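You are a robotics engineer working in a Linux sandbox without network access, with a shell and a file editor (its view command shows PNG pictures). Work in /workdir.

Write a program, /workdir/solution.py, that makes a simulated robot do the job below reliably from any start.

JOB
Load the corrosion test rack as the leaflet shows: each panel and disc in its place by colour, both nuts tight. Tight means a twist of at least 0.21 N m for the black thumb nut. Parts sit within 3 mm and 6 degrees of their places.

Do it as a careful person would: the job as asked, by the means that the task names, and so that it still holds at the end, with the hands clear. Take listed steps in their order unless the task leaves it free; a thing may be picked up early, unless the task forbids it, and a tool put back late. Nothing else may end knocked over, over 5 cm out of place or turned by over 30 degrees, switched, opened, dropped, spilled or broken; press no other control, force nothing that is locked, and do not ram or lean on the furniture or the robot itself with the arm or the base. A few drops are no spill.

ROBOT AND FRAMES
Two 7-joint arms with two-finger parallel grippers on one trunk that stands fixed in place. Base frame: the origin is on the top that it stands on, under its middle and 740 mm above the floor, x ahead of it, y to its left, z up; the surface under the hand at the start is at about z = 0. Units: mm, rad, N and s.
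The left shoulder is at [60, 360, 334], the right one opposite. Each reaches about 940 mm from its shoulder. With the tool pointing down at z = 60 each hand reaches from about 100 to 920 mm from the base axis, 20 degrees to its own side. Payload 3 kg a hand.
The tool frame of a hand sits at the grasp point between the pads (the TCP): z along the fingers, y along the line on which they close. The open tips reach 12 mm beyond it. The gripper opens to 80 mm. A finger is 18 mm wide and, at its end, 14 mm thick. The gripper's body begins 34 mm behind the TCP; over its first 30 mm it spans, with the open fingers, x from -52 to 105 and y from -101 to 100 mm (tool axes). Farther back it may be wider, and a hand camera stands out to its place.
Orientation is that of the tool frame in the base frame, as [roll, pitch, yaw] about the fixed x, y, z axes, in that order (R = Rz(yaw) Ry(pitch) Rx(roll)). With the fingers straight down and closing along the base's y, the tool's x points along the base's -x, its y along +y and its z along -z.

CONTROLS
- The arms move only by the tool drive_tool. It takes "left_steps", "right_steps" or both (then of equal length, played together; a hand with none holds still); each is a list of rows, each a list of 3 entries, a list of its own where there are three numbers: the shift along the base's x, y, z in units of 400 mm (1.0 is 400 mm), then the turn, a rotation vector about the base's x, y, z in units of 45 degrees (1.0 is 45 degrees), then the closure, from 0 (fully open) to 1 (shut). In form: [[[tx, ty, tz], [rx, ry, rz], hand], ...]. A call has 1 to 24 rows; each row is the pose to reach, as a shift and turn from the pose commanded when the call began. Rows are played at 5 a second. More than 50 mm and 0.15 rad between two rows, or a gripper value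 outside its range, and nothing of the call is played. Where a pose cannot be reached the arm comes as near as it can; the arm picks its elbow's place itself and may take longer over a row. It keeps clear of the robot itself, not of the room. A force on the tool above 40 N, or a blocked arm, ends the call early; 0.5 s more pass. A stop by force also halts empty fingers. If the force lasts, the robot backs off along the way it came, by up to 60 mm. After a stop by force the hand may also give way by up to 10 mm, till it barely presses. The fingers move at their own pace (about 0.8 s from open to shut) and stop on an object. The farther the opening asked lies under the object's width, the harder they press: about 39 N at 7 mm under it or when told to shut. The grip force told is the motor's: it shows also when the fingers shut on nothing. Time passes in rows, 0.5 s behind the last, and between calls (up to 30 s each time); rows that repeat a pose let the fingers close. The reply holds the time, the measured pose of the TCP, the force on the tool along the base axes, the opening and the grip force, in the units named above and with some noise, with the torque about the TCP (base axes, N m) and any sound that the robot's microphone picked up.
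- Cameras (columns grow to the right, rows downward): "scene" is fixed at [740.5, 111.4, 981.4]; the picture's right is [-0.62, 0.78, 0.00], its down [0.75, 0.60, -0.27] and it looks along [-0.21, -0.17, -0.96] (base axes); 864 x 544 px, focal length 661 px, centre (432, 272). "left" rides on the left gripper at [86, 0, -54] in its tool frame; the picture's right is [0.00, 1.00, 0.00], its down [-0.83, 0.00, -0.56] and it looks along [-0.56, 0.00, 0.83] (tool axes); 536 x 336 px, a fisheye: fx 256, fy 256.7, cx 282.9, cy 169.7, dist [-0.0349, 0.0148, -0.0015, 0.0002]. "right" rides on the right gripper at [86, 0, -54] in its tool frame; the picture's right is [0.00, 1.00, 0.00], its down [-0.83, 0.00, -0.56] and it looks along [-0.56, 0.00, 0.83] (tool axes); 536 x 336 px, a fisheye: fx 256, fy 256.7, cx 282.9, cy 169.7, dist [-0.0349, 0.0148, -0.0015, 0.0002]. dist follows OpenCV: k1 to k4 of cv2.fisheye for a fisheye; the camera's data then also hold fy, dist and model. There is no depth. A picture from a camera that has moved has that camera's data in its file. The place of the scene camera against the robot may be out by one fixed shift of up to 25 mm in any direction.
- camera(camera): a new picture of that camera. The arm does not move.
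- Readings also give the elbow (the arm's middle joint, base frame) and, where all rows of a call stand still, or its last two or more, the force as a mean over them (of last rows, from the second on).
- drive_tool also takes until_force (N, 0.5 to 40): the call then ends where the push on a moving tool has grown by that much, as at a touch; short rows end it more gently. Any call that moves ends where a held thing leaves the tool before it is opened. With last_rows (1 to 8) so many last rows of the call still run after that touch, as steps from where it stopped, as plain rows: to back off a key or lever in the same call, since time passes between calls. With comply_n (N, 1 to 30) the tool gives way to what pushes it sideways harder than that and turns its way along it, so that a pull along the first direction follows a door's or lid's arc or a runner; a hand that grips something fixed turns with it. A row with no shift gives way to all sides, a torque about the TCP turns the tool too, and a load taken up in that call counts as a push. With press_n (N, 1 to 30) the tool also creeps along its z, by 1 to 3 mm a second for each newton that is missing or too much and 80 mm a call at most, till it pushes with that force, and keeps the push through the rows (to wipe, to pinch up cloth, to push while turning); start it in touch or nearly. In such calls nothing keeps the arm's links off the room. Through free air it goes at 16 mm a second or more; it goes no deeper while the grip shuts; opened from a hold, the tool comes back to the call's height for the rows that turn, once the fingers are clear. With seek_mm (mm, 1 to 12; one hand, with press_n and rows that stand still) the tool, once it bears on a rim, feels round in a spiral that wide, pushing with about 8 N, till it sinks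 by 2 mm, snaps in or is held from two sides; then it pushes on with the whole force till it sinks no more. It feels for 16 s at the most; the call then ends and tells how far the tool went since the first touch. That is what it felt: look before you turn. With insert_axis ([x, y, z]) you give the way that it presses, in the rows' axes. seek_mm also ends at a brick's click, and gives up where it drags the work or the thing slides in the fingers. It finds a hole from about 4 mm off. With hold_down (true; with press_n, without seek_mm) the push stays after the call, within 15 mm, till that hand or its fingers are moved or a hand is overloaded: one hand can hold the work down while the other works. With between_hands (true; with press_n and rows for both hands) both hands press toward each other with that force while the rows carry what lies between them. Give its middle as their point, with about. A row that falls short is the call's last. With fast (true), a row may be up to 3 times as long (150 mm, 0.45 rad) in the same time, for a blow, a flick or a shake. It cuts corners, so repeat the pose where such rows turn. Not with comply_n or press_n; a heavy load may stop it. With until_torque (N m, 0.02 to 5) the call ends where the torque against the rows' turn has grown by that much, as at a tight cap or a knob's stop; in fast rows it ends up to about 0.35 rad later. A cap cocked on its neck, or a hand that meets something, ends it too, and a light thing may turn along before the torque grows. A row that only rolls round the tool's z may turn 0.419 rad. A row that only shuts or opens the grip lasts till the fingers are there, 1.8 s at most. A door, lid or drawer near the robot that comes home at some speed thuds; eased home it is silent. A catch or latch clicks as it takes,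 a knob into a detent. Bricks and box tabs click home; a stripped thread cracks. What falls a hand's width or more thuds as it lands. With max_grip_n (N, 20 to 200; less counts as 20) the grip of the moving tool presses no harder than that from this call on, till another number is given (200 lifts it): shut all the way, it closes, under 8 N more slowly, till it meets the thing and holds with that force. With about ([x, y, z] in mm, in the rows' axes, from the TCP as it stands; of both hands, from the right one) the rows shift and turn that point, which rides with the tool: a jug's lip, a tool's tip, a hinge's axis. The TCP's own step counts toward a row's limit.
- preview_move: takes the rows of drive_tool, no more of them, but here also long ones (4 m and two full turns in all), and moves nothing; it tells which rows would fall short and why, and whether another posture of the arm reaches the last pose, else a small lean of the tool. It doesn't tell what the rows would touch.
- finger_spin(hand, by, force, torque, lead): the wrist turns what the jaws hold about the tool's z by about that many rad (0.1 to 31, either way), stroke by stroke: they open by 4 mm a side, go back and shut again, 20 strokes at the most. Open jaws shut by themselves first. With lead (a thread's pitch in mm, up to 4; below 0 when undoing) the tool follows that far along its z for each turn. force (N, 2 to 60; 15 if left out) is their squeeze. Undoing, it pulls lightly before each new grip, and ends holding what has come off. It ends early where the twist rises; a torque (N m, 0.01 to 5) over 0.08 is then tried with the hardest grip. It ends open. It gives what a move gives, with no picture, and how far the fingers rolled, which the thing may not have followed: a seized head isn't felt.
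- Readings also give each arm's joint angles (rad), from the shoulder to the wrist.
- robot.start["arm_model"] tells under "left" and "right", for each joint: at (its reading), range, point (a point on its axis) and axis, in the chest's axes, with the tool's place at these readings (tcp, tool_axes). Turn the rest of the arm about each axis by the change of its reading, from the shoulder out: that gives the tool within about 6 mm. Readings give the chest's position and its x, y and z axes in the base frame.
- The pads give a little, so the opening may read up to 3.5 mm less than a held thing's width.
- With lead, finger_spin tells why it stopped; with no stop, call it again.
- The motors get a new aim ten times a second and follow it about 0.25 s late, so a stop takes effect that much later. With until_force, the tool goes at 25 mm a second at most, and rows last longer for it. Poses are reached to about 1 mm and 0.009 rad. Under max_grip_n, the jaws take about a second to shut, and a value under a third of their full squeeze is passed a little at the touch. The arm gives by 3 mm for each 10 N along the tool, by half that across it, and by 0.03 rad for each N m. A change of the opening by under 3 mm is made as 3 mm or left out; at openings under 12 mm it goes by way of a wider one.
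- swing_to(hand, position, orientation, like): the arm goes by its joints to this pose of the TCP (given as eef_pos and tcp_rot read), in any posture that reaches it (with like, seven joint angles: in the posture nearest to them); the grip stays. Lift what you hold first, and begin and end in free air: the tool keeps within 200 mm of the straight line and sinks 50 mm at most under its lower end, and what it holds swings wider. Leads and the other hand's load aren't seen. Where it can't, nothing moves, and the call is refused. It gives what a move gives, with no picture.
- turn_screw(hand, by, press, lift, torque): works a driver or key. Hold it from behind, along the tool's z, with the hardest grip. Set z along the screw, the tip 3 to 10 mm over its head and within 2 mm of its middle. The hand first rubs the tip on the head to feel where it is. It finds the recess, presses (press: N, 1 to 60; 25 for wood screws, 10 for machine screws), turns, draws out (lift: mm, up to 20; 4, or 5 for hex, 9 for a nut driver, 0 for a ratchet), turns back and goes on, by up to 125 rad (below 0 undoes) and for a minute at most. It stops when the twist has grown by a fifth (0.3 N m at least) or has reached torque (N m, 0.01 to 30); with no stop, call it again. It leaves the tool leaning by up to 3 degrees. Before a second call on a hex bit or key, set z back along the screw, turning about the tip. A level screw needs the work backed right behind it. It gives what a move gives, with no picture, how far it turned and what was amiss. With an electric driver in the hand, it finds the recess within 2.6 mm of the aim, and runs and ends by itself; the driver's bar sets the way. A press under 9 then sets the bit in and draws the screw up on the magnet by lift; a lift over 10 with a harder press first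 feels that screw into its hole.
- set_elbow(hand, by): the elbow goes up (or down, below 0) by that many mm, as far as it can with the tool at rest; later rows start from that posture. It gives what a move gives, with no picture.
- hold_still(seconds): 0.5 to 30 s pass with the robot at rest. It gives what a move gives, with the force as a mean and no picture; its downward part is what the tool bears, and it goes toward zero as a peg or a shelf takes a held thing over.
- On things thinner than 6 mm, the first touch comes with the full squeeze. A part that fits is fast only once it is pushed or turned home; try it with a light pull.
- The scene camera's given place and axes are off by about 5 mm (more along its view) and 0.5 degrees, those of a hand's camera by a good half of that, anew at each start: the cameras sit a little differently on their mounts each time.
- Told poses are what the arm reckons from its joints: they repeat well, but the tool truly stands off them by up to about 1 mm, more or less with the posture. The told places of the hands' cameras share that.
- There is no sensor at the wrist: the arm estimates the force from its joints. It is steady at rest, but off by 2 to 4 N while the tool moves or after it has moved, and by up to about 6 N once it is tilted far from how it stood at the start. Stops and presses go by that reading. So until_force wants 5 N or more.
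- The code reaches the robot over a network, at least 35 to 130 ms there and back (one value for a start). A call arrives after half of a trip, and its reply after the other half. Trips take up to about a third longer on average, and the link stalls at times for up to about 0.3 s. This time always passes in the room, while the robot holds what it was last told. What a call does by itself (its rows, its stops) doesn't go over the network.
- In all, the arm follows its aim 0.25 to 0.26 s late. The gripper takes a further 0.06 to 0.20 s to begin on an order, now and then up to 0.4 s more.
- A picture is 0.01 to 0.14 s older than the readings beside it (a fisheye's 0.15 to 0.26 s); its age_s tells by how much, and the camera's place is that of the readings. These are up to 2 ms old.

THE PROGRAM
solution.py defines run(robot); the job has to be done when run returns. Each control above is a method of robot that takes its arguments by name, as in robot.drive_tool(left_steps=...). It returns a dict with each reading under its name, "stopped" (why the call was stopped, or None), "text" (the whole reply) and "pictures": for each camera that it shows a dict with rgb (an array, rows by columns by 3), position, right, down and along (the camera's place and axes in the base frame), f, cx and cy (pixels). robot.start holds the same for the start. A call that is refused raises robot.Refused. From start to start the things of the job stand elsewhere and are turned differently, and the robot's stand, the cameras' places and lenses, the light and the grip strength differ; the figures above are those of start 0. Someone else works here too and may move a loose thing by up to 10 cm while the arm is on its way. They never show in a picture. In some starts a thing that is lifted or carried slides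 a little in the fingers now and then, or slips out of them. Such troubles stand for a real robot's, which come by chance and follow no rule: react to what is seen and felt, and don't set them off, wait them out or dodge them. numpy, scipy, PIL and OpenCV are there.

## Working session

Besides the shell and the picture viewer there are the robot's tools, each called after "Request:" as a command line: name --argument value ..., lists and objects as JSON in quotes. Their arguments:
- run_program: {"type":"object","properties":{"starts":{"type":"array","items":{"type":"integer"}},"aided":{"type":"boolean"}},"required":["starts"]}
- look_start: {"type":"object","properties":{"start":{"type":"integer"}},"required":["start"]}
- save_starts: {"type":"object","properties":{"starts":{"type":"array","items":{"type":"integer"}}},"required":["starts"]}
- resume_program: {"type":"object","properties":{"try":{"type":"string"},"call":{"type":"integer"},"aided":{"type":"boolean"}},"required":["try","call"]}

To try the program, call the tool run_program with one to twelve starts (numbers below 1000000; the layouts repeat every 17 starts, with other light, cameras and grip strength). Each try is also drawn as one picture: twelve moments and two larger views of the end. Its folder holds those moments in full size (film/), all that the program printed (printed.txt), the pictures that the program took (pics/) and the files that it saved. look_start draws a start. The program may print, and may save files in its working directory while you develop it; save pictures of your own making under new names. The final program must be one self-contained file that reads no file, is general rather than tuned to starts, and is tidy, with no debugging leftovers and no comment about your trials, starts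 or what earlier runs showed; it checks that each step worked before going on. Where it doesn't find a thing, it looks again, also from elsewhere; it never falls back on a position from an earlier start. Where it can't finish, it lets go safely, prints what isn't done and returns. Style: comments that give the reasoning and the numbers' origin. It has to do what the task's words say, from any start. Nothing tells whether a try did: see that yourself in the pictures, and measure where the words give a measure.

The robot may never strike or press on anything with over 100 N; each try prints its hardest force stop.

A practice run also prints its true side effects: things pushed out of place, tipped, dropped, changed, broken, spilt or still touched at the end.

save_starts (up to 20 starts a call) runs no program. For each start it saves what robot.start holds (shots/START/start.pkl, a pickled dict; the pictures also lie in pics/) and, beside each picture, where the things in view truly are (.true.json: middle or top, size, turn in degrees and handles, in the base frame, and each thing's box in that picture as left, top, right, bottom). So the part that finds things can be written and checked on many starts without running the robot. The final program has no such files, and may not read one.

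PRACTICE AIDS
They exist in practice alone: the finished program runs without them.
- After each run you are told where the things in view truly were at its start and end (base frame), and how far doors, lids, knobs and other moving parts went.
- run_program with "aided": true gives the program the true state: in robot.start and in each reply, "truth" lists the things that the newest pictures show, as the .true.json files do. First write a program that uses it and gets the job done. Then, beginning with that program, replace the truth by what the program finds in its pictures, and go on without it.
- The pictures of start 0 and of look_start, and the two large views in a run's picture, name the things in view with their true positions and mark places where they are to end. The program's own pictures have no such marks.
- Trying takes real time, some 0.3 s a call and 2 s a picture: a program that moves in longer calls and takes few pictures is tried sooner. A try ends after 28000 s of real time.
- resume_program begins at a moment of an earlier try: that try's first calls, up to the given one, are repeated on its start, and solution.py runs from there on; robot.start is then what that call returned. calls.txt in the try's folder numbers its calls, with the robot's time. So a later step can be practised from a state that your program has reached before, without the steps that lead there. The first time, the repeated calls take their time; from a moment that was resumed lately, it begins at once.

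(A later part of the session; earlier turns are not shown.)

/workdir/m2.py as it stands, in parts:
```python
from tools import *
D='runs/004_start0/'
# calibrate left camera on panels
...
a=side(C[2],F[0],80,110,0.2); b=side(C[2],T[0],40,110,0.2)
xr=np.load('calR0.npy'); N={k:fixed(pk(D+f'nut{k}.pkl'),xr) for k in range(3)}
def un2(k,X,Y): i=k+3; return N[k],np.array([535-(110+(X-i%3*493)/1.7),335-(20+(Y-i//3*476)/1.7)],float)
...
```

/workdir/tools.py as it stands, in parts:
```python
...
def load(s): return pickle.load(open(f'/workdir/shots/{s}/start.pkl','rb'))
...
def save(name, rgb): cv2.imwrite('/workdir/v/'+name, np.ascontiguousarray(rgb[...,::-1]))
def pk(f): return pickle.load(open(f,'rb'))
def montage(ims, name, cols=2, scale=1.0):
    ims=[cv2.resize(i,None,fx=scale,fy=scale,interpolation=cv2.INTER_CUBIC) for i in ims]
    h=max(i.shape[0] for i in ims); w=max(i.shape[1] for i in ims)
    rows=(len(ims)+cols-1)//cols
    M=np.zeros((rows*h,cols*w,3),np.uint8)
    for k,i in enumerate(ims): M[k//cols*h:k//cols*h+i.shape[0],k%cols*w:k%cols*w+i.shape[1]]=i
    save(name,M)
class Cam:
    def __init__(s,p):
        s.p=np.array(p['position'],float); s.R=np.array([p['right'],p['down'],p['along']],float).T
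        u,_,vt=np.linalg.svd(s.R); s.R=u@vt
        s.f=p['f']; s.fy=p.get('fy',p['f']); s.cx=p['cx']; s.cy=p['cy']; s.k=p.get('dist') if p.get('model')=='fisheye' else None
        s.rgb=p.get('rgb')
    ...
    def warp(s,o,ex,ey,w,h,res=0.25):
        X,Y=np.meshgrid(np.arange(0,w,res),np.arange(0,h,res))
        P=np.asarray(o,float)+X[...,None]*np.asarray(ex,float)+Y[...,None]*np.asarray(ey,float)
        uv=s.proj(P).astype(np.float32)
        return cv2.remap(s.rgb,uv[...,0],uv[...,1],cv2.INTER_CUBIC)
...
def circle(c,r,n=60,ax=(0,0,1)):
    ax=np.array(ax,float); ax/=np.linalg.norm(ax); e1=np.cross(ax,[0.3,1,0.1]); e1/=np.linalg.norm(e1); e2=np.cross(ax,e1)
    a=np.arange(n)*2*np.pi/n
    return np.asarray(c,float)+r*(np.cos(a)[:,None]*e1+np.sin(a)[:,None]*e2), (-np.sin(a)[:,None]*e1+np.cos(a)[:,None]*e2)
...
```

Request:
run_program --starts '[18,20,22,27,30,31]'

```text
start 18: the program ran to its end; ended at 8 s after 9 calls; force stops 0; side effects: none; picture: runs/006_start18/film.png
truly, at the start (base frame, mm): steel disc middle [573.0, -199.0, 20.0], turned 135.0 degrees; nylon spacer middle [590.0, -350.0, 8.0], turned -154.0 degrees; copper disc middle [567.0, -298.0, 20.0], turned 135.0 degrees; nylon spacer middle [645.0, -47.0, 16.0], turned 153.0 degrees; brass disc middle [474.0, -205.0, 20.0], turned 135.0 degrees; nylon spacer middle [722.0, -305.0, 8.0], turned 141.0 degrees; steel disc middle [620.0, -245.0, 20.0], turned 135.0 degrees; nylon spacer middle [678.0, -2.0, 8.0], turned 56.0 degrees; copper disc middle [527.0, -152.0, 20.0], turned 135.0 degrees; nylon spacer middle [696.0, -59.0, 16.0], turned 111.0 degrees; brass disc middle [520.0, -252.0, 20.0], turned 135.0 degrees; nylon spacer middle [724.0, -181.0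, 16.0], turned 132.0 degrees; red scribed panel middle [131.0, 131.0, 48.0], turned 135.0 degrees; white scribed panel middle [244.0, 124.0, 48.0], turned 135.0 degrees; blue scribed panel middle [191.0, 71.0, 48.0], turned 135.0 degrees; green scribed panel middle [184.0, 184.0, 48.0], turned 135.0 degrees
truly, at the end (base frame, mm): steel disc middle [573.0, -199.0, 20.0], turned 135.0 degrees; nylon spacer middle [590.0, -350.0, 8.0], turned -154.0 degrees; copper disc middle [567.0, -298.0, 20.0], turned 135.0 degrees; nylon spacer middle [645.0, -47.0, 16.0], turned 153.0 degrees; brass disc middle [474.0, -205.0, 20.0], turned 135.0 degrees; nylon spacer middle [722.0, -305.0, 8.0], turned 141.0 degrees; steel disc middle [620.0, -245.0, 20.0], turned 135.0 degrees; nylon spacer middle [678.0, -2.0, 8.0], turned 56.0 degrees; copper disc middle [527.0, -152.0, 20.0], turned 135.0 degrees; nylon spacer middle [696.0, -59.0, 16.0], turned 111.0 degrees; brass disc middle [520.0, -252.0, 20.0], turned 135.0 degrees; nylon spacer middle [724.0, -181.0, 16.0], turned 132.0 degrees; red scribed panel middle [131.0, 131.0, 48.0], turned 135.0 degrees; white scribed panel middle [244.0, 124.0, 48.0], turned 135.0 degrees; blue scribed panel middle [191.0, 71.0, 48.0], turned 135.0 degrees; green scribed panel middle [184.0, 184.0, 48.0], turned 135.0 degrees

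start 20: the program ran to its end; ended at 9 s after 9 calls; force stops 0; side effects: none; picture: runs/006_start20/film.png
truly, at the start (base frame, mm): steel disc middle [465.0, -446.0, 20.0], turned 90.0 degrees; nylon spacer middle [548.0, -542.0, 16.0], turned 126.0 degrees; copper disc middle [390.0, -512.0, 20.0], turned 90.0 degrees; nylon spacer middle [608.0, -562.0, 8.0], turned -19.0 degrees; brass disc middle [390.0, -380.0, 20.0], turned 90.0 degrees; nylon spacer middle [461.0, -627.0, 8.0], turned -66.0 degrees; steel disc middle [465.0, -512.0, 20.0], turned 90.0 degrees; nylon spacer middle [625.0, -457.0, 16.0], turned -9.0 degrees; copper disc middle [465.0, -380.0, 20.0], turned 90.0 degrees; nylon spacer middle [580.0, -607.0, 8.0], turned 86.0 degrees; brass disc middle [390.0, -446.0, 20.0], turned 90.0 degrees; nylon spacer middle [515.0, -420.0, 16.0], turned 31.0 degrees; red scribed panel middle [385.0, 100.0, 48.0], turned 90.0 degrees; white scribed panel middle [460.0, 15.0, 48.0], turned 90.0 degrees; blue scribed panel middle [385.0, 15.0, 48.0], turned 90.0 degrees; green scribed panel middle [460.0, 100.0, 48.0], turned 90.0 degrees
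truly, at the end (base frame, mm): steel disc middle [465.0, -446.0, 20.0], turned 90.0 degrees; nylon spacer middle [548.0, -542.0, 16.0], turned 126.0 degrees; copper disc middle [390.0, -512.0, 20.0], turned 90.0 degrees; nylon spacer middle [608.0, -562.0, 8.0], turned -19.0 degrees; brass disc middle [390.0, -380.0, 20.0], turned 90.0 degrees; nylon spacer middle [461.0, -627.0, 8.0], turned -66.0 degrees; steel disc middle [465.0, -512.0, 20.0], turned 90.0 degrees; nylon spacer middle [625.0, -457.0, 16.0], turned -9.0 degrees; copper disc middle [465.0, -380.0, 20.0], turned 90.0 degrees; nylon spacer middle [580.0, -607.0, 8.0], turned 86.0 degrees; brass disc middle [390.0, -446.0, 20.0], turned 90.0 degrees; nylon spacer middle [515.0, -420.0, 16.0], turned 31.0 degrees; red scribed panel middle [385.0, 100.0, 48.0], turned 90.0 degrees; white scribed panel middle [460.0, 15.0, 48.0], turned 90.0 degrees; blue scribed panel middle [385.0, 15.0, 48.0], turned 90.0 degrees; green scribed panel middle [460.0, 100.0, 48.0], turned 90.0 degrees

start 22: the program ran to its end; ended at 8 s after 9 calls; force stops 0; side effects: none; picture: runs/006_start22/film.png
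truly, at the start (base frame, mm): steel disc middle [573.0, -199.0, 20.0], turned 135.0 degrees; nylon spacer middle [727.0, -109.0, 16.0], turned -85.0 degrees; copper disc middle [567.0, -298.0, 20.0], turned 135.0 degrees; nylon spacer middle [450.0, -263.0, 8.0], turned 101.0 degrees; brass disc middle [474.0, -205.0, 20.0], turned 135.0 degrees; nylon spacer middle [736.0, -232.0, 8.0], turned -8.0 degrees; steel disc middle [620.0, -245.0, 20.0], turned 135.0 degrees; nylon spacer middle [619.0, 30.0, 16.0], turned -102.0 degrees; copper disc middle [527.0, -152.0, 20.0], turned 135.0 degrees; nylon spacer middle [701.0, -369.0, 8.0], turned -158.0 degrees; brass disc middle [520.0, -252.0, 20.0], turned 135.0 degrees; nylon spacer middle [653.0, -113.0, 16.0], turned -129.0 degrees; red scribed panel middle [131.0, 131.0, 48.0], turned 135.0 degrees; white scribed panel middle [244.0, 124.0, 48.0], turned 135.0 degrees; blue scribed panel middle [191.0, 71.0, 48.0], turned 135.0 degrees; green scribed panel middle [184.0, 184.0, 48.0], turned 135.0 degrees
truly, at the end (base frame, mm): steel disc middle [573.0, -199.0, 20.0], turned 135.0 degrees; nylon spacer middle [727.0, -109.0, 16.0], turned -85.0 degrees; copper disc middle [567.0, -298.0, 20.0], turned 135.0 degrees; nylon spacer middle [450.0, -263.0, 8.0], turned 101.0 degrees; brass disc middle [474.0, -205.0, 20.0], turned 135.0 degrees; nylon spacer middle [736.0, -232.0, 8.0], turned -8.0 degrees; steel disc middle [620.0, -245.0, 20.0], turned 135.0 degrees; nylon spacer middle [619.0, 30.0, 16.0], turned -102.0 degrees; copper disc middle [527.0, -152.0, 20.0], turned 135.0 degrees; nylon spacer middle [701.0, -369.0, 8.0], turned -158.0 degrees; brass disc middle [520.0, -252.0, 20.0], turned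 135.0 degrees; nylon spacer middle [653.0, -113.0, 16.0], turned -129.0 degrees; red scribed panel middle [131.0, 131.0, 48.0], turned 135.0 degrees; white scribed panel middle [244.0, 124.0, 48.0], turned 135.0 degrees; blue scribed panel middle [191.0, 71.0, 48.0], turned 135.0 degrees; green scribed panel middle [184.0, 184.0, 48.0], turned 135.0 degrees

start 27: the program ran to its end; ended at 8 s after 9 calls; force stops 0; side effects: none; picture: runs/006_start27/film.png
truly, at the start (base frame, mm): steel disc middle [465.0, -346.0, 20.0], turned 90.0 degrees; nylon spacer middle [551.0, -517.0, 8.0], turned -84.0 degrees; copper disc middle [390.0, -412.0, 20.0], turned 90.0 degrees; nylon spacer middle [653.0, -223.0, 16.0], turned -92.0 degrees; brass disc middle [390.0, -280.0, 20.0], turned 90.0 degrees; nylon spacer middle [659.0, -332.0, 16.0], turned 156.0 degrees; steel disc middle [465.0, -412.0, 20.0], turned 90.0 degrees; nylon spacer middle [617.0, -221.0, 16.0], turned -98.0 degrees; copper disc middle [465.0, -280.0, 20.0], turned 90.0 degrees; nylon spacer middle [503.0, -530.0, 8.0], turned 150.0 degrees; brass disc middle [390.0, -346.0, 20.0], turned 90.0 degrees; nylon spacer middle [655.0, -399.0, 16.0], turned 68.0 degrees; red scribed panel middle [385.0, 200.0, 48.0], turned 90.0 degrees; white scribed panel middle [460.0, 115.0, 48.0], turned 90.0 degrees; blue scribed panel middle [385.0, 115.0, 48.0], turned 90.0 degrees; green scribed panel middle [460.0, 200.0, 48.0], turned 90.0 degrees
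truly, at the end (base frame, mm): steel disc middle [465.0, -346.0, 20.0], turned 90.0 degrees; nylon spacer middle [551.0, -517.0, 8.0], turned -84.0 degrees; copper disc middle [390.0, -412.0, 20.0], turned 90.0 degrees; nylon spacer middle [653.0, -223.0, 16.0], turned -92.0 degrees; brass disc middle [390.0, -280.0, 20.0], turned 90.0 degrees; nylon spacer middle [659.0, -332.0, 16.0], turned 156.0 degrees; steel disc middle [465.0, -412.0, 20.0], turned 90.0 degrees; nylon spacer middle [617.0, -221.0, 16.0], turned -98.0 degrees; copper disc middle [465.0, -280.0, 20.0], turned 90.0 degrees; nylon spacer middle [503.0, -530.0, 8.0], turned 150.0 degrees; brass disc middle [390.0, -346.0, 20.0], turned 90.0 degrees; nylon spacer middle [655.0, -399.0, 16.0], turned 68.0 degrees; red scribed panel middle [385.0, 200.0, 48.0], turned 90.0 degrees; white scribed panel middle [460.0, 115.0, 48.0], turned 90.0 degrees; blue scribed panel middle [385.0, 115.0, 48.0], turned 90.0 degrees; green scribed panel middle [460.0, 200.0, 48.0], turned 90.0 degrees

start 30: the program ran to its end; ended at 8 s after 9 calls; force stops 0; side effects: none; picture: runs/006_start30/film.png
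truly, at the start (base frame, mm): steel disc middle [465.0, -246.0, 20.0], turned 90.0 degrees; nylon spacer middle [356.0, -130.0, 16.0], turned 93.0 degrees; copper disc middle [390.0, -312.0, 20.0], turned 90.0 degrees; nylon spacer middle [447.0, -452.0, 8.0], turned 76.0 degrees; brass disc middle [390.0, -180.0, 20.0], turned 90.0 degrees; nylon spacer middle [569.0, -159.0, 16.0], turned 92.0 degrees; steel disc middle [465.0, -312.0, 20.0], turned 90.0 degrees; nylon spacer middle [545.0, -408.0, 8.0], turned 34.0 degrees; copper disc middle [465.0, -180.0, 20.0], turned 90.0 degrees; nylon spacer middle [648.0, -189.0, 16.0], turned 159.0 degrees; brass disc middle [390.0, -246.0, 20.0], turned 90.0 degrees; nylon spacer middle [553.0, -276.0, 16.0], turned 50.0 degrees; red scribed panel middle [385.0, 300.0, 48.0], turned 90.0 degrees; white scribed panel middle [460.0, 215.0, 48.0], turned 90.0 degrees; blue scribed panel middle [385.0, 215.0, 48.0], turned 90.0 degrees; green scribed panel middle [460.0, 300.0, 48.0], turned 90.0 degrees
truly, at the end (base frame, mm): steel disc middle [465.0, -246.0, 20.0], turned 90.0 degrees; nylon spacer middle [356.0, -130.0, 16.0], turned 93.0 degrees; copper disc middle [390.0, -312.0, 20.0], turned 90.0 degrees; nylon spacer middle [447.0, -452.0, 8.0], turned 76.0 degrees; brass disc middle [390.0, -180.0, 20.0], turned 90.0 degrees; nylon spacer middle [569.0, -159.0, 16.0], turned 92.0 degrees; steel disc middle [465.0, -312.0, 20.0], turned 90.0 degrees; nylon spacer middle [545.0, -408.0, 8.0], turned 34.0 degrees; copper disc middle [465.0, -180.0, 20.0], turned 90.0 degrees; nylon spacer middle [648.0, -189.0, 16.0], turned 159.0 degrees; brass disc middle [390.0, -246.0, 20.0], turned 90.0 degrees; nylon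 spacer middle [553.0, -276.0, 16.0], turned 50.0 degrees; red scribed panel middle [385.0, 300.0, 48.0], turned 90.0 degrees; white scribed panel middle [460.0, 215.0, 48.0], turned 90.0 degrees; blue scribed panel middle [385.0, 215.0, 48.0], turned 90.0 degrees; green scribed panel middle [460.0, 300.0, 48.0], turned 90.0 degrees

start 31: the program ran to its end; ended at 8 s after 9 calls; force stops 0; side effects: none; picture: runs/006_start31/film.png
truly, at the start (base frame, mm): steel disc middle [609.0, -234.0, 20.0], turned 135.0 degrees; nylon spacer middle [839.0, -225.0, 8.0], turned -126.0 degrees; copper disc middle [602.0, -334.0, 20.0], turned 135.0 degrees; nylon spacer middle [745.0, -216.0, 16.0], turned 147.0 degrees; brass disc middle [509.0, -240.0, 20.0], turned 135.0 degrees; nylon spacer middle [762.0, -305.0, 8.0], turned -60.0 degrees; steel disc middle [655.0, -281.0, 20.0], turned 135.0 degrees; nylon spacer middle [443.0, -269.0, 9.0], turned -39.0 degrees; copper disc middle [562.0, -187.0, 20.0], turned 135.0 degrees; nylon spacer middle [750.0, -355.0, 8.0], turned 95.0 degrees; brass disc middle [556.0, -287.0, 20.0], turned 135.0 degrees; nylon spacer middle [614.0, -132.0, 16.0], turned -27.0 degrees; red scribed panel middle [166.0, 95.0, 48.0], turned 135.0 degrees; white scribed panel middle [279.0, 88.0, 48.0], turned 135.0 degrees; blue scribed panel middle [226.0, 35.0, 48.0], turned 135.0 degrees; green scribed panel middle [219.0, 148.0, 48.0], turned 135.0 degrees
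truly, at the end (base frame, mm): steel disc middle [609.0, -234.0, 20.0], turned 135.0 degrees; nylon spacer middle [839.0, -225.0, 8.0], turned -126.0 degrees; copper disc middle [602.0, -334.0, 20.0], turned 135.0 degrees; nylon spacer middle [745.0, -216.0, 16.0], turned 147.0 degrees; brass disc middle [509.0, -240.0, 20.0], turned 135.0 degrees; nylon spacer middle [762.0, -305.0, 8.0], turned -60.0 degrees; steel disc middle [655.0, -281.0, 20.0], turned 135.0 degrees; nylon spacer middle [443.0, -269.0, 9.0], turned -39.0 degrees; copper disc middle [562.0, -187.0, 20.0], turned 135.0 degrees; nylon spacer middle [750.0, -355.0, 8.0], turned 95.0 degrees; brass disc middle [556.0, -287.0, 20.0], turned 135.0 degrees; nylon spacer middle [614.0, -132.0, 16.0], turned -27.0 degrees; red scribed panel middle [166.0, 95.0, 48.0], turned 135.0 degrees; white scribed panel middle [279.0, 88.0, 48.0], turned 135.0 degrees; blue scribed panel middle [226.0, 35.0, 48.0], turned 135.0 degrees; green scribed panel middle [219.0, 148.0, 48.0], turned 135.0 degrees
```

```bash
ls /workdir/runs
```

```text
002_start1
003_start0
004_start0
005_start0
006_start18
006_start20
006_start22
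006_start27
006_start30
006_start31
```

```bash
cd /workdir; python3 -c "
from tools import *
ims=[]
for s in (18,27,31):
    for k in ('r0','r1','l0','l1'):
        c=Cam(pk(f'runs/006_start{s}/{k}.pkl'))
        y0=-750 if k[0]=='r' else -250
        ims.append(c.warp([100,y0,8],[0,1,0],[1,0,0],800,800,2))
montage(ims,'a.png',4)
"
```

```text
(no output)
```

View /workdir/v/a.png

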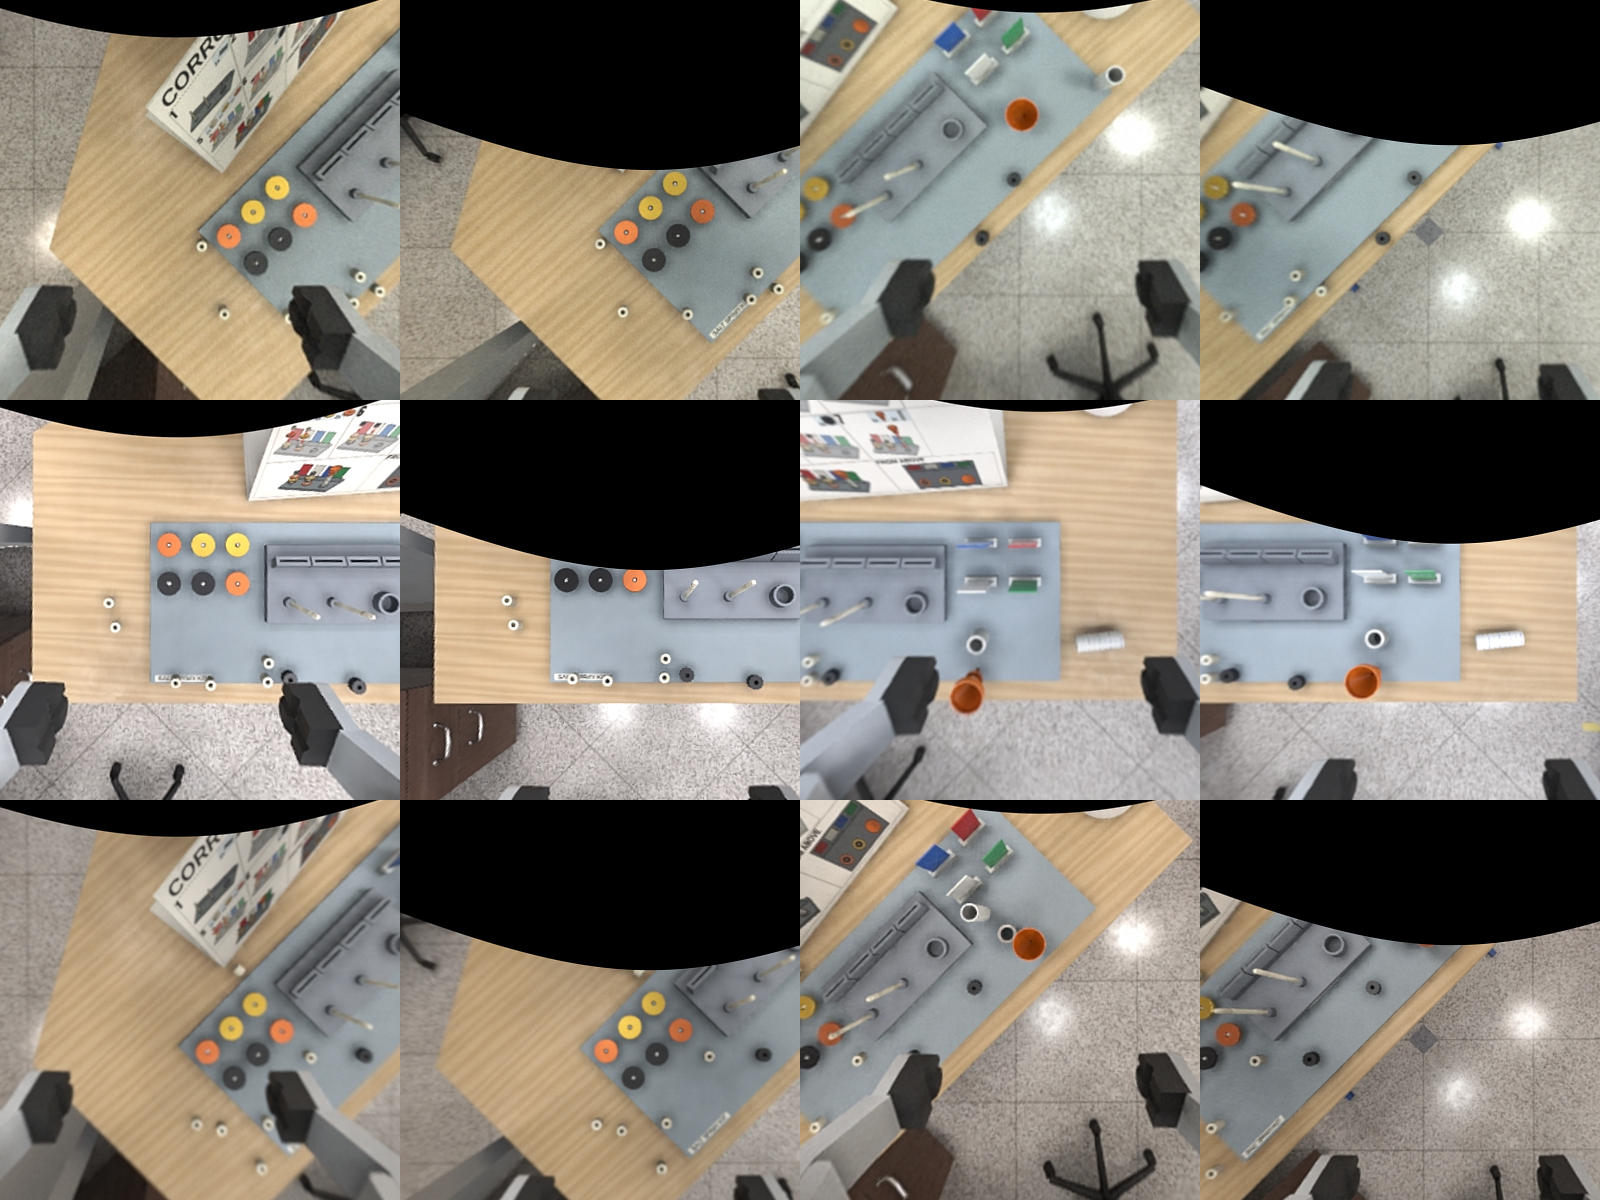

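```bash
cd /workdir; mkdir -p src; cat > src/a_geometry.py <<'E'
import itertools

import cv2
import numpy as np
from scipy.spatial.transform import Rotation

X, Y, Z = np.eye(3)


# ---------------------------------------------------------------- frames

def shift(x=0.0, y=0.0, z=0.0):
    T = np.eye(4)
    T[:3, 3] = x, y, z
    return T


def turn(axis, degrees):
    T = np.eye(4)
    T[:3, :3] = Rotation.from_rotvec(unit(axis) * np.radians(degrees)).as_matrix()
    return T


def unit(v):
    v = np.asarray(v, float)
    return v / np.maximum(np.linalg.norm(v, axis=-1, keepdims=True), 1e-12)


def inv(T):
    return np.linalg.inv(T)


def apply(T, points):
    return np.asarray(points, float) @ T[:3, :3].T + T[:3, 3]


def nudge(T, twist):
    """T shifted by twist[:3] and turned about its own origin by twist[3:] (base axes)."""
    moved = T.copy()
    moved[:3, :3] = Rotation.from_rotvec(twist[3:]).as_matrix() @ T[:3, :3]
    moved[:3, 3] += twist[:3]
    return moved


def twist_to(A, B):
    """The twist that nudges A onto B."""
    return np.r_[B[:3, 3] - A[:3, 3], Rotation.from_matrix(B[:3, :3] @ A[:3, :3].T).as_rotvec()]


def angle(a, b):
    return np.degrees(np.arccos(np.clip(unit(a) @ unit(b), -1, 1)))


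def heading(v):
    return np.degrees(np.arctan2(v[1], v[0]))


def spaced(a, b, step):
    """Points between a and b, about step apart, the ends left out."""
    a, b = np.asarray(a, float), np.asarray(b, float)
    n = max(1, int(round(np.linalg.norm(b - a) / step)))
    return a + (b - a) * ((np.arange(n) + 0.5) / n)[:, None]


# ---------------------------------------------------------------- solids

class Block:
    """A box about its middle; with only_top, just the rim of its top face shows."""

    def __init__(self, size, at=None, only_top=False):
        self.half = np.array(size, float) / 2
        self.at = np.eye(4) if at is None else at
        self.low, self.high = -self.half, self.half
        self.only_top = only_top

    def distance(self, P):
        q = np.abs(P) - self.half
        return np.linalg.norm(np.maximum(q, 0), axis=-1) + np.minimum(q.max(axis=-1), 0)

    def edges(self, eye, step):
        points, tangents = [], []
        for k, sa, sb in itertools.product(range(3), (-1, 1), (-1, 1)):
            start = np.roll([-1, sa, sb], k) * self.half
            end = np.roll([1, sa, sb], k) * self.half
            if self.only_top and min(start[2], end[2]) < 0:
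                continue
            line = spaced(start, end, step)
            points.append(line)
            tangents.append(np.tile(np.eye(3)[k], (len(line), 1)))
        return np.vstack(points), np.vstack(tangents)

    def skin(self, step):
        axes = [np.linspace(-h, h, int(np.ceil(2 * h / step)) + 1) for h in self.half]
        grid = np.stack(np.meshgrid(*axes), -1).reshape(-1, 3)
        return grid[self.distance(grid) > -1e-6]


class Turned:
    """A solid of revolution about z; outline lists the (radius, z) corners of its section."""

    def __init__(self, outline, at=None):
        self.a = np.array(outline, float)
        self.b = np.roll(self.a, -1, axis=0)
        self.at = np.eye(4) if at is None else at
        r = self.a[:, 0].max()
        self.low = np.array([-r, -r, self.a[:, 1].min()])
        self.high = np.array([r, r, self.a[:, 1].max()])
        self.faces = [(a, b) for a, b in zip(self.a, self.b) if a[0] > 0 or b[0] > 0]

    def distance(self, P):
        r, z = np.hypot(P[..., 0], P[..., 1]), P[..., 2]
        nearest, inside = np.full(r.shape, np.inf), np.zeros(r.shape, bool)
        for (r0, z0), (r1, z1) in self.faces:
            dr, dz = r1 - r0, z1 - z0
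            t = np.clip(((r - r0) * dr + (z - z0) * dz) / (dr * dr + dz * dz), 0, 1)
            nearest = np.minimum(nearest, np.hypot(r - r0 - t * dr, z - z0 - t * dz))
            if dz:
                inside ^= ((z0 > z) != (z1 > z)) & (r < r0 + (z - z0) * dr / dz)
        return np.where(inside, -nearest, nearest)

    @staticmethod
    def ring(r, z, step):
        n = max(12, int(2 * np.pi * r / step))
        a = np.arange(n) * 2 * np.pi / n
        return (np.c_[r * np.cos(a), r * np.sin(a), np.full(n, z)],
                np.c_[-np.sin(a), np.cos(a), np.zeros(n)])

    def edges(self, eye, step):
        """The rims, and the lines along which the eye's rays graze a face."""
        found = [self.ring(r, z, step) for r, z in self.a if r > 0]
        for (r0, z0), (r1, z1) in self.faces:
            if z0 == z1:
                continue
            cosine = (r0 + (eye[2] - z0) * (r1 - r0) / (z1 - z0)) / max(np.hypot(*eye[:2]), 1e-6)
            if abs(cosine) >= 1:
                continue
            for side in (-1, 1):
                a = np.arctan2(eye[1], eye[0]) + side * np.arccos(cosine)
                out = np.array([np.cos(a), np.sin(a), 0])
                start, end = r0 * out + z0 * Z, r1 * out + z1 * Z
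                line = spaced(start, end, step)
                found.append((line, np.tile(unit(end - start), (len(line), 1))))
        return np.vstack([f[0] for f in found]), np.vstack([f[1] for f in found])

    def skin(self, step):
        return np.vstack([self.ring(r, z, step)[0] for a, b in self.faces for r, z in spaced(a, b, step)])


def pipe(outer, inner, low, high, at=None):
    """A straight pipe by its diameters; a rod where inner is 0."""
    return Turned([(inner / 2, low), (outer / 2, low), (outer / 2, high), (inner / 2, high)], at)


class Thing:
    """Solids that move together. Fits use the edges of those in shown."""

    def __init__(self, kind, solids, pose=None, shown=None):
        self.kind, self.solids = kind, solids
        self.pose = np.eye(4) if pose is None else pose
        self.shown = solids if shown is None else shown

    @property
    def place(self):
        return self.pose[:3, 3]

    @property
    def axis(self):
        return self.pose[:3, 2]

    def at(self, pose):
        return Thing(self.kind, self.solids, pose, self.shown)

    def distance(self, P, within=30.0):
        """Signed distance of the points from the thing, capped at within."""
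        P = np.asarray(P, float)
        flat = P.reshape(-1, 3)
        nearest = np.full(len(flat), within)
        if not len(flat):
            return nearest.reshape(P.shape[:-1])
        low, high = flat.min(0) - within, flat.max(0) + within
        for solid in self.solids:
            T = self.pose @ solid.at
            middle = apply(T, (solid.low + solid.high) / 2)
            span = np.abs(T[:3, :3]) @ (solid.high - solid.low) / 2
            if (middle + span < low).any() or (middle - span > high).any():
                continue
            near = np.flatnonzero((np.abs(flat - middle) < span + within).all(1))
            nearest[near] = np.minimum(nearest[near], solid.distance(apply(inv(T), flat[near])))
        return nearest.reshape(P.shape[:-1])

    def edges(self, eye, step):
        points, tangents = [], []
        for solid in self.shown:
            T = self.pose @ solid.at
            P, D = solid.edges(apply(inv(T), eye), step)
            points.append(apply(T, P))
            tangents.append(D @ T[:3, :3].T)
        return np.vstack(points), np.vstack(tangents)

    def skin(self, step):
        return np.vstack([apply(self.pose @ s.at, s.skin(step)) for s in self.solids])


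def distance(things, P, within=30.0):
    nearest = np.full(np.shape(P)[:-1], within)
    for thing in things:
        nearest = np.minimum(nearest, thing.distance(P, within))
    return nearest
E
cat > src/c_view.py <<'E'


# ---------------------------------------------------------------- pictures

class View:
    """One picture with its camera. The told camera place is corrected by mount."""

    def __init__(self, picture, mount=None, blockers=()):
        u, _, vt = np.linalg.svd(np.array([picture[k] for k in ("right", "down", "along")], float).T)
        self.told = shift(*picture["position"])
        self.told[:3, :3] = u @ vt
        self.pose = self.told if mount is None else self.told @ mount
        self.focal = np.array([picture["f"], picture.get("fy", picture["f"])], float)
        self.centre = np.array([picture["cx"], picture["cy"]], float)
        self.dist = picture["dist"] if picture.get("model") == "fisheye" else None
        self.blockers = list(blockers)
        self.rgb = np.asarray(picture["rgb"])
        self.smooth = cv2.GaussianBlur(self.rgb.astype(np.float32), (0, 0), 0.7)
        self.cache = {}

    @property
    def eye(self):
        return self.pose[:3, 3]

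    def project(self, P):
        q = (np.asarray(P, float) - self.eye) @ self.pose[:3, :3]
        if self.dist is None:
            return q[..., :2] / np.maximum(q[..., 2:], 1.0) * self.focal + self.centre
        r = np.hypot(q[..., 0], q[..., 1]) + 1e-9
        theta = np.arctan2(r, q[..., 2])
        bent = theta * np.polyval([*self.dist[::-1], 1], theta ** 2)
        return q[..., :2] * (bent / r)[..., None] * self.focal + self.centre

    def inside(self, uv, border=5):
        """Whether the pixels lie in the picture; a fisheye's goes black beyond about 1.05 rad."""
        size = np.array(self.rgb.shape[1::-1])
        ok = ((uv > border) & (uv < size - 1 - border)).all(-1)
        if self.dist is not None:
            ok &= np.linalg.norm((uv - self.centre) / self.focal, axis=-1) < 1.02
        return ok

    def pixel_size(self, point):
        return np.linalg.norm(point - self.eye) / self.focal[0]

    def sees(self, P, own=(), others=()):
        """Which points are in the picture, hidden neither by their own thing nor by others.

        The others count as 1 mm larger: beside their outlines an edge can't be told from them.
        """
        ok = self.inside(self.project(P))
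        if not ok.any():
            return ok
        Q = P[ok]
        length = np.linalg.norm(self.eye - Q, axis=1, keepdims=True)
        steps = np.r_[0.7, 1.5, np.arange(2.5, min(length.max() - 25, 180), 2.5)]
        rays = Q[:, None] + ((self.eye - Q) / length)[:, None] * np.minimum(steps, length - 25)[..., None]
        free = (distance(own, rays, 0.5) > -0.15).all(1)
        gaps = distance(list(others) + self.blockers, rays, 1.5)
        ok[ok] = free & (gaps[:, :4] > -1.0).all(1) & (gaps[:, 4:] > 1.0).all(1)
        return ok

    def outline(self, thing, others=(), spacing=3.0):
        """Visible edge points of a thing, spacing pixels apart, and their normals in the picture."""
        P, D = thing.edges(self.eye, spacing * self.pixel_size(thing.place))
        along = self.project(P + 0.1 * D) - self.project(P)
        # An edge that points at the eye has no direction in the picture.
        ok = np.linalg.norm(along, axis=1) > 0.025 / self.pixel_size(thing.place)
        ok[ok] = self.sees(P[ok], [thing], others)
        return P[ok], unit(along[ok])[:, ::-1] * [1, -1]

    def tensor(self, blur):
        """Colour gradients as a structure tensor (xx, xy, yy), relative to the local brightness."""
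        if blur not in self.cache:
            image = cv2.GaussianBlur(np.sqrt(self.rgb.astype(np.float32) + 8) * 24, (0, 0), blur)
            gx, gy = (cv2.Sobel(image, -1, *d, ksize=3, scale=blur / 8) for d in ((1, 0), (0, 1)))
            self.cache[blur] = np.dstack([(gx * gx).sum(2), (gx * gy).sum(2), (gy * gy).sum(2)])
        return self.cache[blur]

    def support(self, P, normals, blur=1.0):
        """0 to 1 for each point: how clearly the picture has an edge of that direction there."""
        xx, xy, yy = np.moveaxis(sample(self.tensor(blur), self.project(P)), -1, 0)
        nx, ny = normals[..., 0], normals[..., 1]
        across = np.maximum(xx * nx * nx + 2 * xy * nx * ny + yy * ny * ny, 0)
        clear = np.maximum(np.sqrt(across) - np.sqrt(np.maximum(xx + yy - across, 0)), 0)
        return clear / (clear + 5.0)

    def offsets(self, P, normals, reach):
        """How far along each normal the picture's edge lies, in pixels, and how strong it is."""
        s = np.arange(-reach - 1.0, reach + 1.01, 0.25)
        line = self.project(P)[:, None] + s[:, None] * normals[:, None]
        beside = (normals[:, ::-1] * [1, -1])[:, None]
        profile = sum(sample(self.smooth, line + k * beside, cv2.INTER_CUBIC) for k in (-1, 0, 1)) / 3
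        slope, s = np.linalg.norm(profile[:, 4:] - profile[:, :-4], axis=2), s[2:-2]
        a, b, c = slope[:, :-2], slope[:, 1:-1], slope[:, 2:]
        # Of several peaks the strong and near one is meant.
        merit = np.where((b >= a) & (b > c), b, 0) * np.exp(-0.5 * (s[1:-1] / reach) ** 2)
        pick = np.arange(len(P)), merit.argmax(1)
        a, b, c = a[pick], b[pick], c[pick]
        fine = np.clip(0.125 * (a - c) / np.minimum(a - 2 * b + c, -1e-6), -0.25, 0.25)
        return s[1:-1][pick[1]] + fine, np.where(merit[pick] > 0, b, 0)

    def evidence(self, P, normals, origin, reach):
        """Normal equations (H, g) for the twist about origin that puts the points on their edges."""
        if len(P) < 6:
            return np.zeros((6, 6)), np.zeros(6)
        miss, strength = self.offsets(P, normals, reach)
        uv = self.project(P)
        pull = np.stack([((self.project(P + 0.05 * e) - uv) * normals).sum(1) / 0.05 for e in (X, Y, Z)], 1)
        J = np.hstack([pull, np.cross(P - origin, pull)])
        # Camera grain makes slopes of about 4 grey levels. Neighbours share their errors,
        # so a point counts as good to 1 px only; those far off the rest count less (Cauchy).
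        weight = strength ** 2 / (strength ** 2 + 12.0 ** 2) / (1 + (miss / (0.35 * reach)) ** 2)
        return (J.T * weight) @ J, J.T @ (weight * miss)


def sample(image, uv, how=cv2.INTER_LINEAR):
    flat = uv.reshape(-1, 2).astype(np.float32)
    rows = np.pad(flat, ((0, 512 - len(flat) % 512), (0, 0))).reshape(-1, 512, 2)
    values = cv2.remap(image, rows, None, how)
    return values.reshape(-1, *image.shape[2:])[:len(flat)].reshape(uv.shape[:-1] + image.shape[2:])
E
cat > fit_rack.py <<'E'
exec(open('src/a_geometry.py').read()+open('src/c_view.py').read())
from tools import pk, montage, save, least_squares
D='runs/004_start0/'; x=np.load('calR0.npy')
def mount(x): return nudge(np.eye(4),x[:6])
names=[f'rack{k}' for k in range(9)]+[f'disc{k}' for k in range(6)]
pics={k:pk(D+k+'.pkl') for k in names}
def hand(p):
    T=shift(*p['tcp']); T[:3,:3]=p['R']
    return Thing('hand',[Block((24,22,24),shift(0,s*49,3)) for s in(-1,1)]+[Block((26,28,36),shift(0,s*60,-20)) for s in(-1,1)]+[Block((56,210,80),shift(0,0,-72))],T)
V={k:View(pics[k],mount(x),[hand(pics[k])]) for k in names}
par=dict(x0=500,y0=0,yaw=0,su=-81,sz=46,sw=4,sl=50,v1=-87.5,v2=-22.5,v3=42.5,v4=107.5,va=-85,top=121,sd=8,bd=20,bz=35,ov=95,ou=0,od=42,oi=32,oz=38,pz=23,u0=-110,u1=40,w0=-125,w1=145,bw=16,dr=46,dh=9,dz=22)
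keys=list(par)
def build(p):
    S=[Block((p['u1']-p['u0'],p['w1']-p['w0'],13),shift((p['u0']+p['u1'])/2,(p['w0']+p['w1'])/2,p['pz']-6.5),True)]
    hid=[]
    for v in ('v1','v2','v3','v4'):
        M=shift(p['su'],p[v],p['sz'])@turn(Y,-20)
        S.append(Block((p['sw'],p['sl'],1),M@shift(z=-0.5),True)); hid.append(Block((p['bw'],62,20),M@shift(z=-10)))
    for v in (p['va'],0):
        S.append(pipe(p['sd'],0,p['bz'],p['top'],shift(0,v))); S.append(pipe(p['bd'],0,p['pz'],p['bz'],shift(0,v)))
    S.append(pipe(p['od'],p['oi'],p['pz'],p['oz'],shift(p['ou'],p['ov'])))
    T=shift(p['x0'],p['y0'])@turn(Z,p['yaw'])
    ds=[pipe(p['dr'],p['dh'],p['dz']-5,p['dz'],inv(T)@shift(a,b)) for a in (390,465) for b in (-180,-246,-312)]
    return Thing('rack',S+hid+ds,T,S+ds)
if __name__=='__main__':
  import sys
  p0=np.array([par[k] for k in keys],float); n=len(keys)
  z=np.r_[p0,x[:6],np.zeros(6*len(names))]
  for reach in (4,3,2,1.5,1.5):
    obs=[]
    def cams(z):
        for i,k in enumerate(names): V[k].pose=V[k].told@mount(z[n:n+6])@mount(z[n+6+6*i:n+12+6*i])
    cams(z); th=build(dict(zip(keys,z)))
    for k in names:
        v=V[k]; rows=[]
        for j,s in enumerate(th.shown):
            one=Thing('x',th.solids,th.pose,[s]); P,N=v.outline(one,spacing=4)
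            if len(P)<3: continue
            m,st=v.offsets(P,N,reach); L=apply(inv(th.pose@s.at),P)
            rows.append((j,L,N,v.project(P)+m[:,None]*N,np.sqrt(st**2/(st**2+144))))
        obs.append(rows)
    old=th
    def res(z):
        cams(z); th=build(dict(zip(keys,z))); r=[]
        for k,rows in zip(names,obs):
            for j,L,N,e,w in rows:
                s,o=th.shown[j],old.shown[j]
                if isinstance(s,Block): L2=L*s.half/o.half
                else:
                    rr=np.hypot(L[:,0],L[:,1]); ri,ro=o.a[0,0],o.a[1,0]
                    r2=np.where(abs(rr-ro)<abs(rr-ri),s.a[1,0],s.a[0,0]); z2=s.low[2]+(L[:,2]-o.low[2])*(s.high[2]-s.low[2])/(o.high[2]-o.low[2])
                    L2=np.c_[L[:,:2]*(r2/rr)[:,None],z2]
                r.append(((V[k].project(apply(th.pose@s.at,L2))-e)*N).sum(1)*w)
        pv=z[n+6:].reshape(-1,6)
        return np.concatenate(r),np.r_[(pv[:,:3]/0.25).ravel(),(pv[:,3:]/0.001).ravel(),(z[:n]-p0)/20,(z[keys.index('dz')]-22)*20]
    for it in range(3):
        r,q=res(z); w=np.r_[1/np.sqrt(1+(r/(0.3*reach))**2),np.ones(len(q))]; f=np.r_[r,q]
        J=np.stack([(np.concatenate(res(z+1e-4*e))-f)/1e-4 for e in np.eye(len(z))],1) if it==0 else J
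        z=z-np.linalg.lstsq(J*w[:,None],f*w,rcond=None)[0]
    print(reach,np.median(abs(r)))
  print({k:round(float(a),2) for k,a in zip(keys,z)}); print(z[n:n+3].round(2),np.degrees(z[n+3:n+6]).round(2)); np.save('calR0b.npy',z[n:n+6])
  print(np.c_[z[n+6:].reshape(-1,6)[:,:3],np.degrees(z[n+6:].reshape(-1,6)[:,3:])].round(2))
  th=build(dict(zip(keys,z))); ims=[]
  for k in ('rack0','rack7'):
    im=cv2.resize(V[k].rgb,None,fx=3,fy=3,interpolation=cv2.INTER_CUBIC)
    for q in V[k].project(V[k].outline(th)[0]): cv2.circle(im,tuple(int(round(a)) for a in (q+.5)*3-.5),1,(255,0,255),-1)
    ims.append(im[::-1,::-1][250:900,150:1450])
  montage(ims,'a.png',1)
E
time python3 fit_rack.py
```

```text
4 0.378581911413537
3 0.3072880266507146
2 0.26055983276773104
1.5 0.23328001724972008
1.5 0.23176908808236507
{'x0': 499.23, 'y0': -1.93, 'yaw': -0.06, 'su': -79.9, 'sz': 48.77, 'sw': 4.16, 'sl': 49.47, 'v1': -84.09, 'v2': -19.98, 'v3': 44.06, 'v4': 108.25, 'va': -83.1, 'top': 121.87, 'sd': 7.77, 'bd': 19.38, 'bz': 37.83, 'ov': 97.31, 'ou': 0.19, 'od': 40.78, 'oi': 31.38, 'oz': 40.75, 'pz': 25.58, 'u0': -108.45, 'u1': 40.34, 'w0': -122.73, 'w1': 146.3, 'bw': 16.0, 'dr': 45.24, 'dh': 9.52, 'dz': 21.99}
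[3.3  1.85 2.99] [ 0.28 -0.08 -0.32]
[[ 0.01  0.25  0.18 -0.05  0.06  0.12]
 [ 0.23 -0.05 -0.15 -0.02  0.04  0.07]
 [-0.24  0.1  -0.11 -0.01 -0.03  0.05]
 [ 0.12  0.23 -0.08 -0.06  0.01  0.03]
 [ 0.08  0.29 -0.13 -0.07  0.01 -0.02]
 [ 0.12 -0.29  0.08  0.09 -0.    0.  ]
 [-0.09  0.01  0.04 -0.01  0.01 -0.13]
 [-0.13  0.05  0.    0.01 -0.02 -0.02]
 [ 0.05 -0.13 -0.21  0.02 -0.05 -0.01]
 [ 0.03 -0.17  0.12  0.03 -0.01  0.04]
 [-0.19 -0.22  0.16  0.07 -0.05 -0.03]
 [-0.05  0.07  0.02 -0.01 -0.03  0.02]
 [-0.27  0.02  0.02 -0.01  0.01 -0.07]
 [ 0.31 -0.34 -0.04  0.05  0.05  0.03]
 [ 0.04  0.19  0.09 -0.04 -0.   -0.07]]
real	0m12.359s
user	0m12.277s
sys	0m0.274s
```

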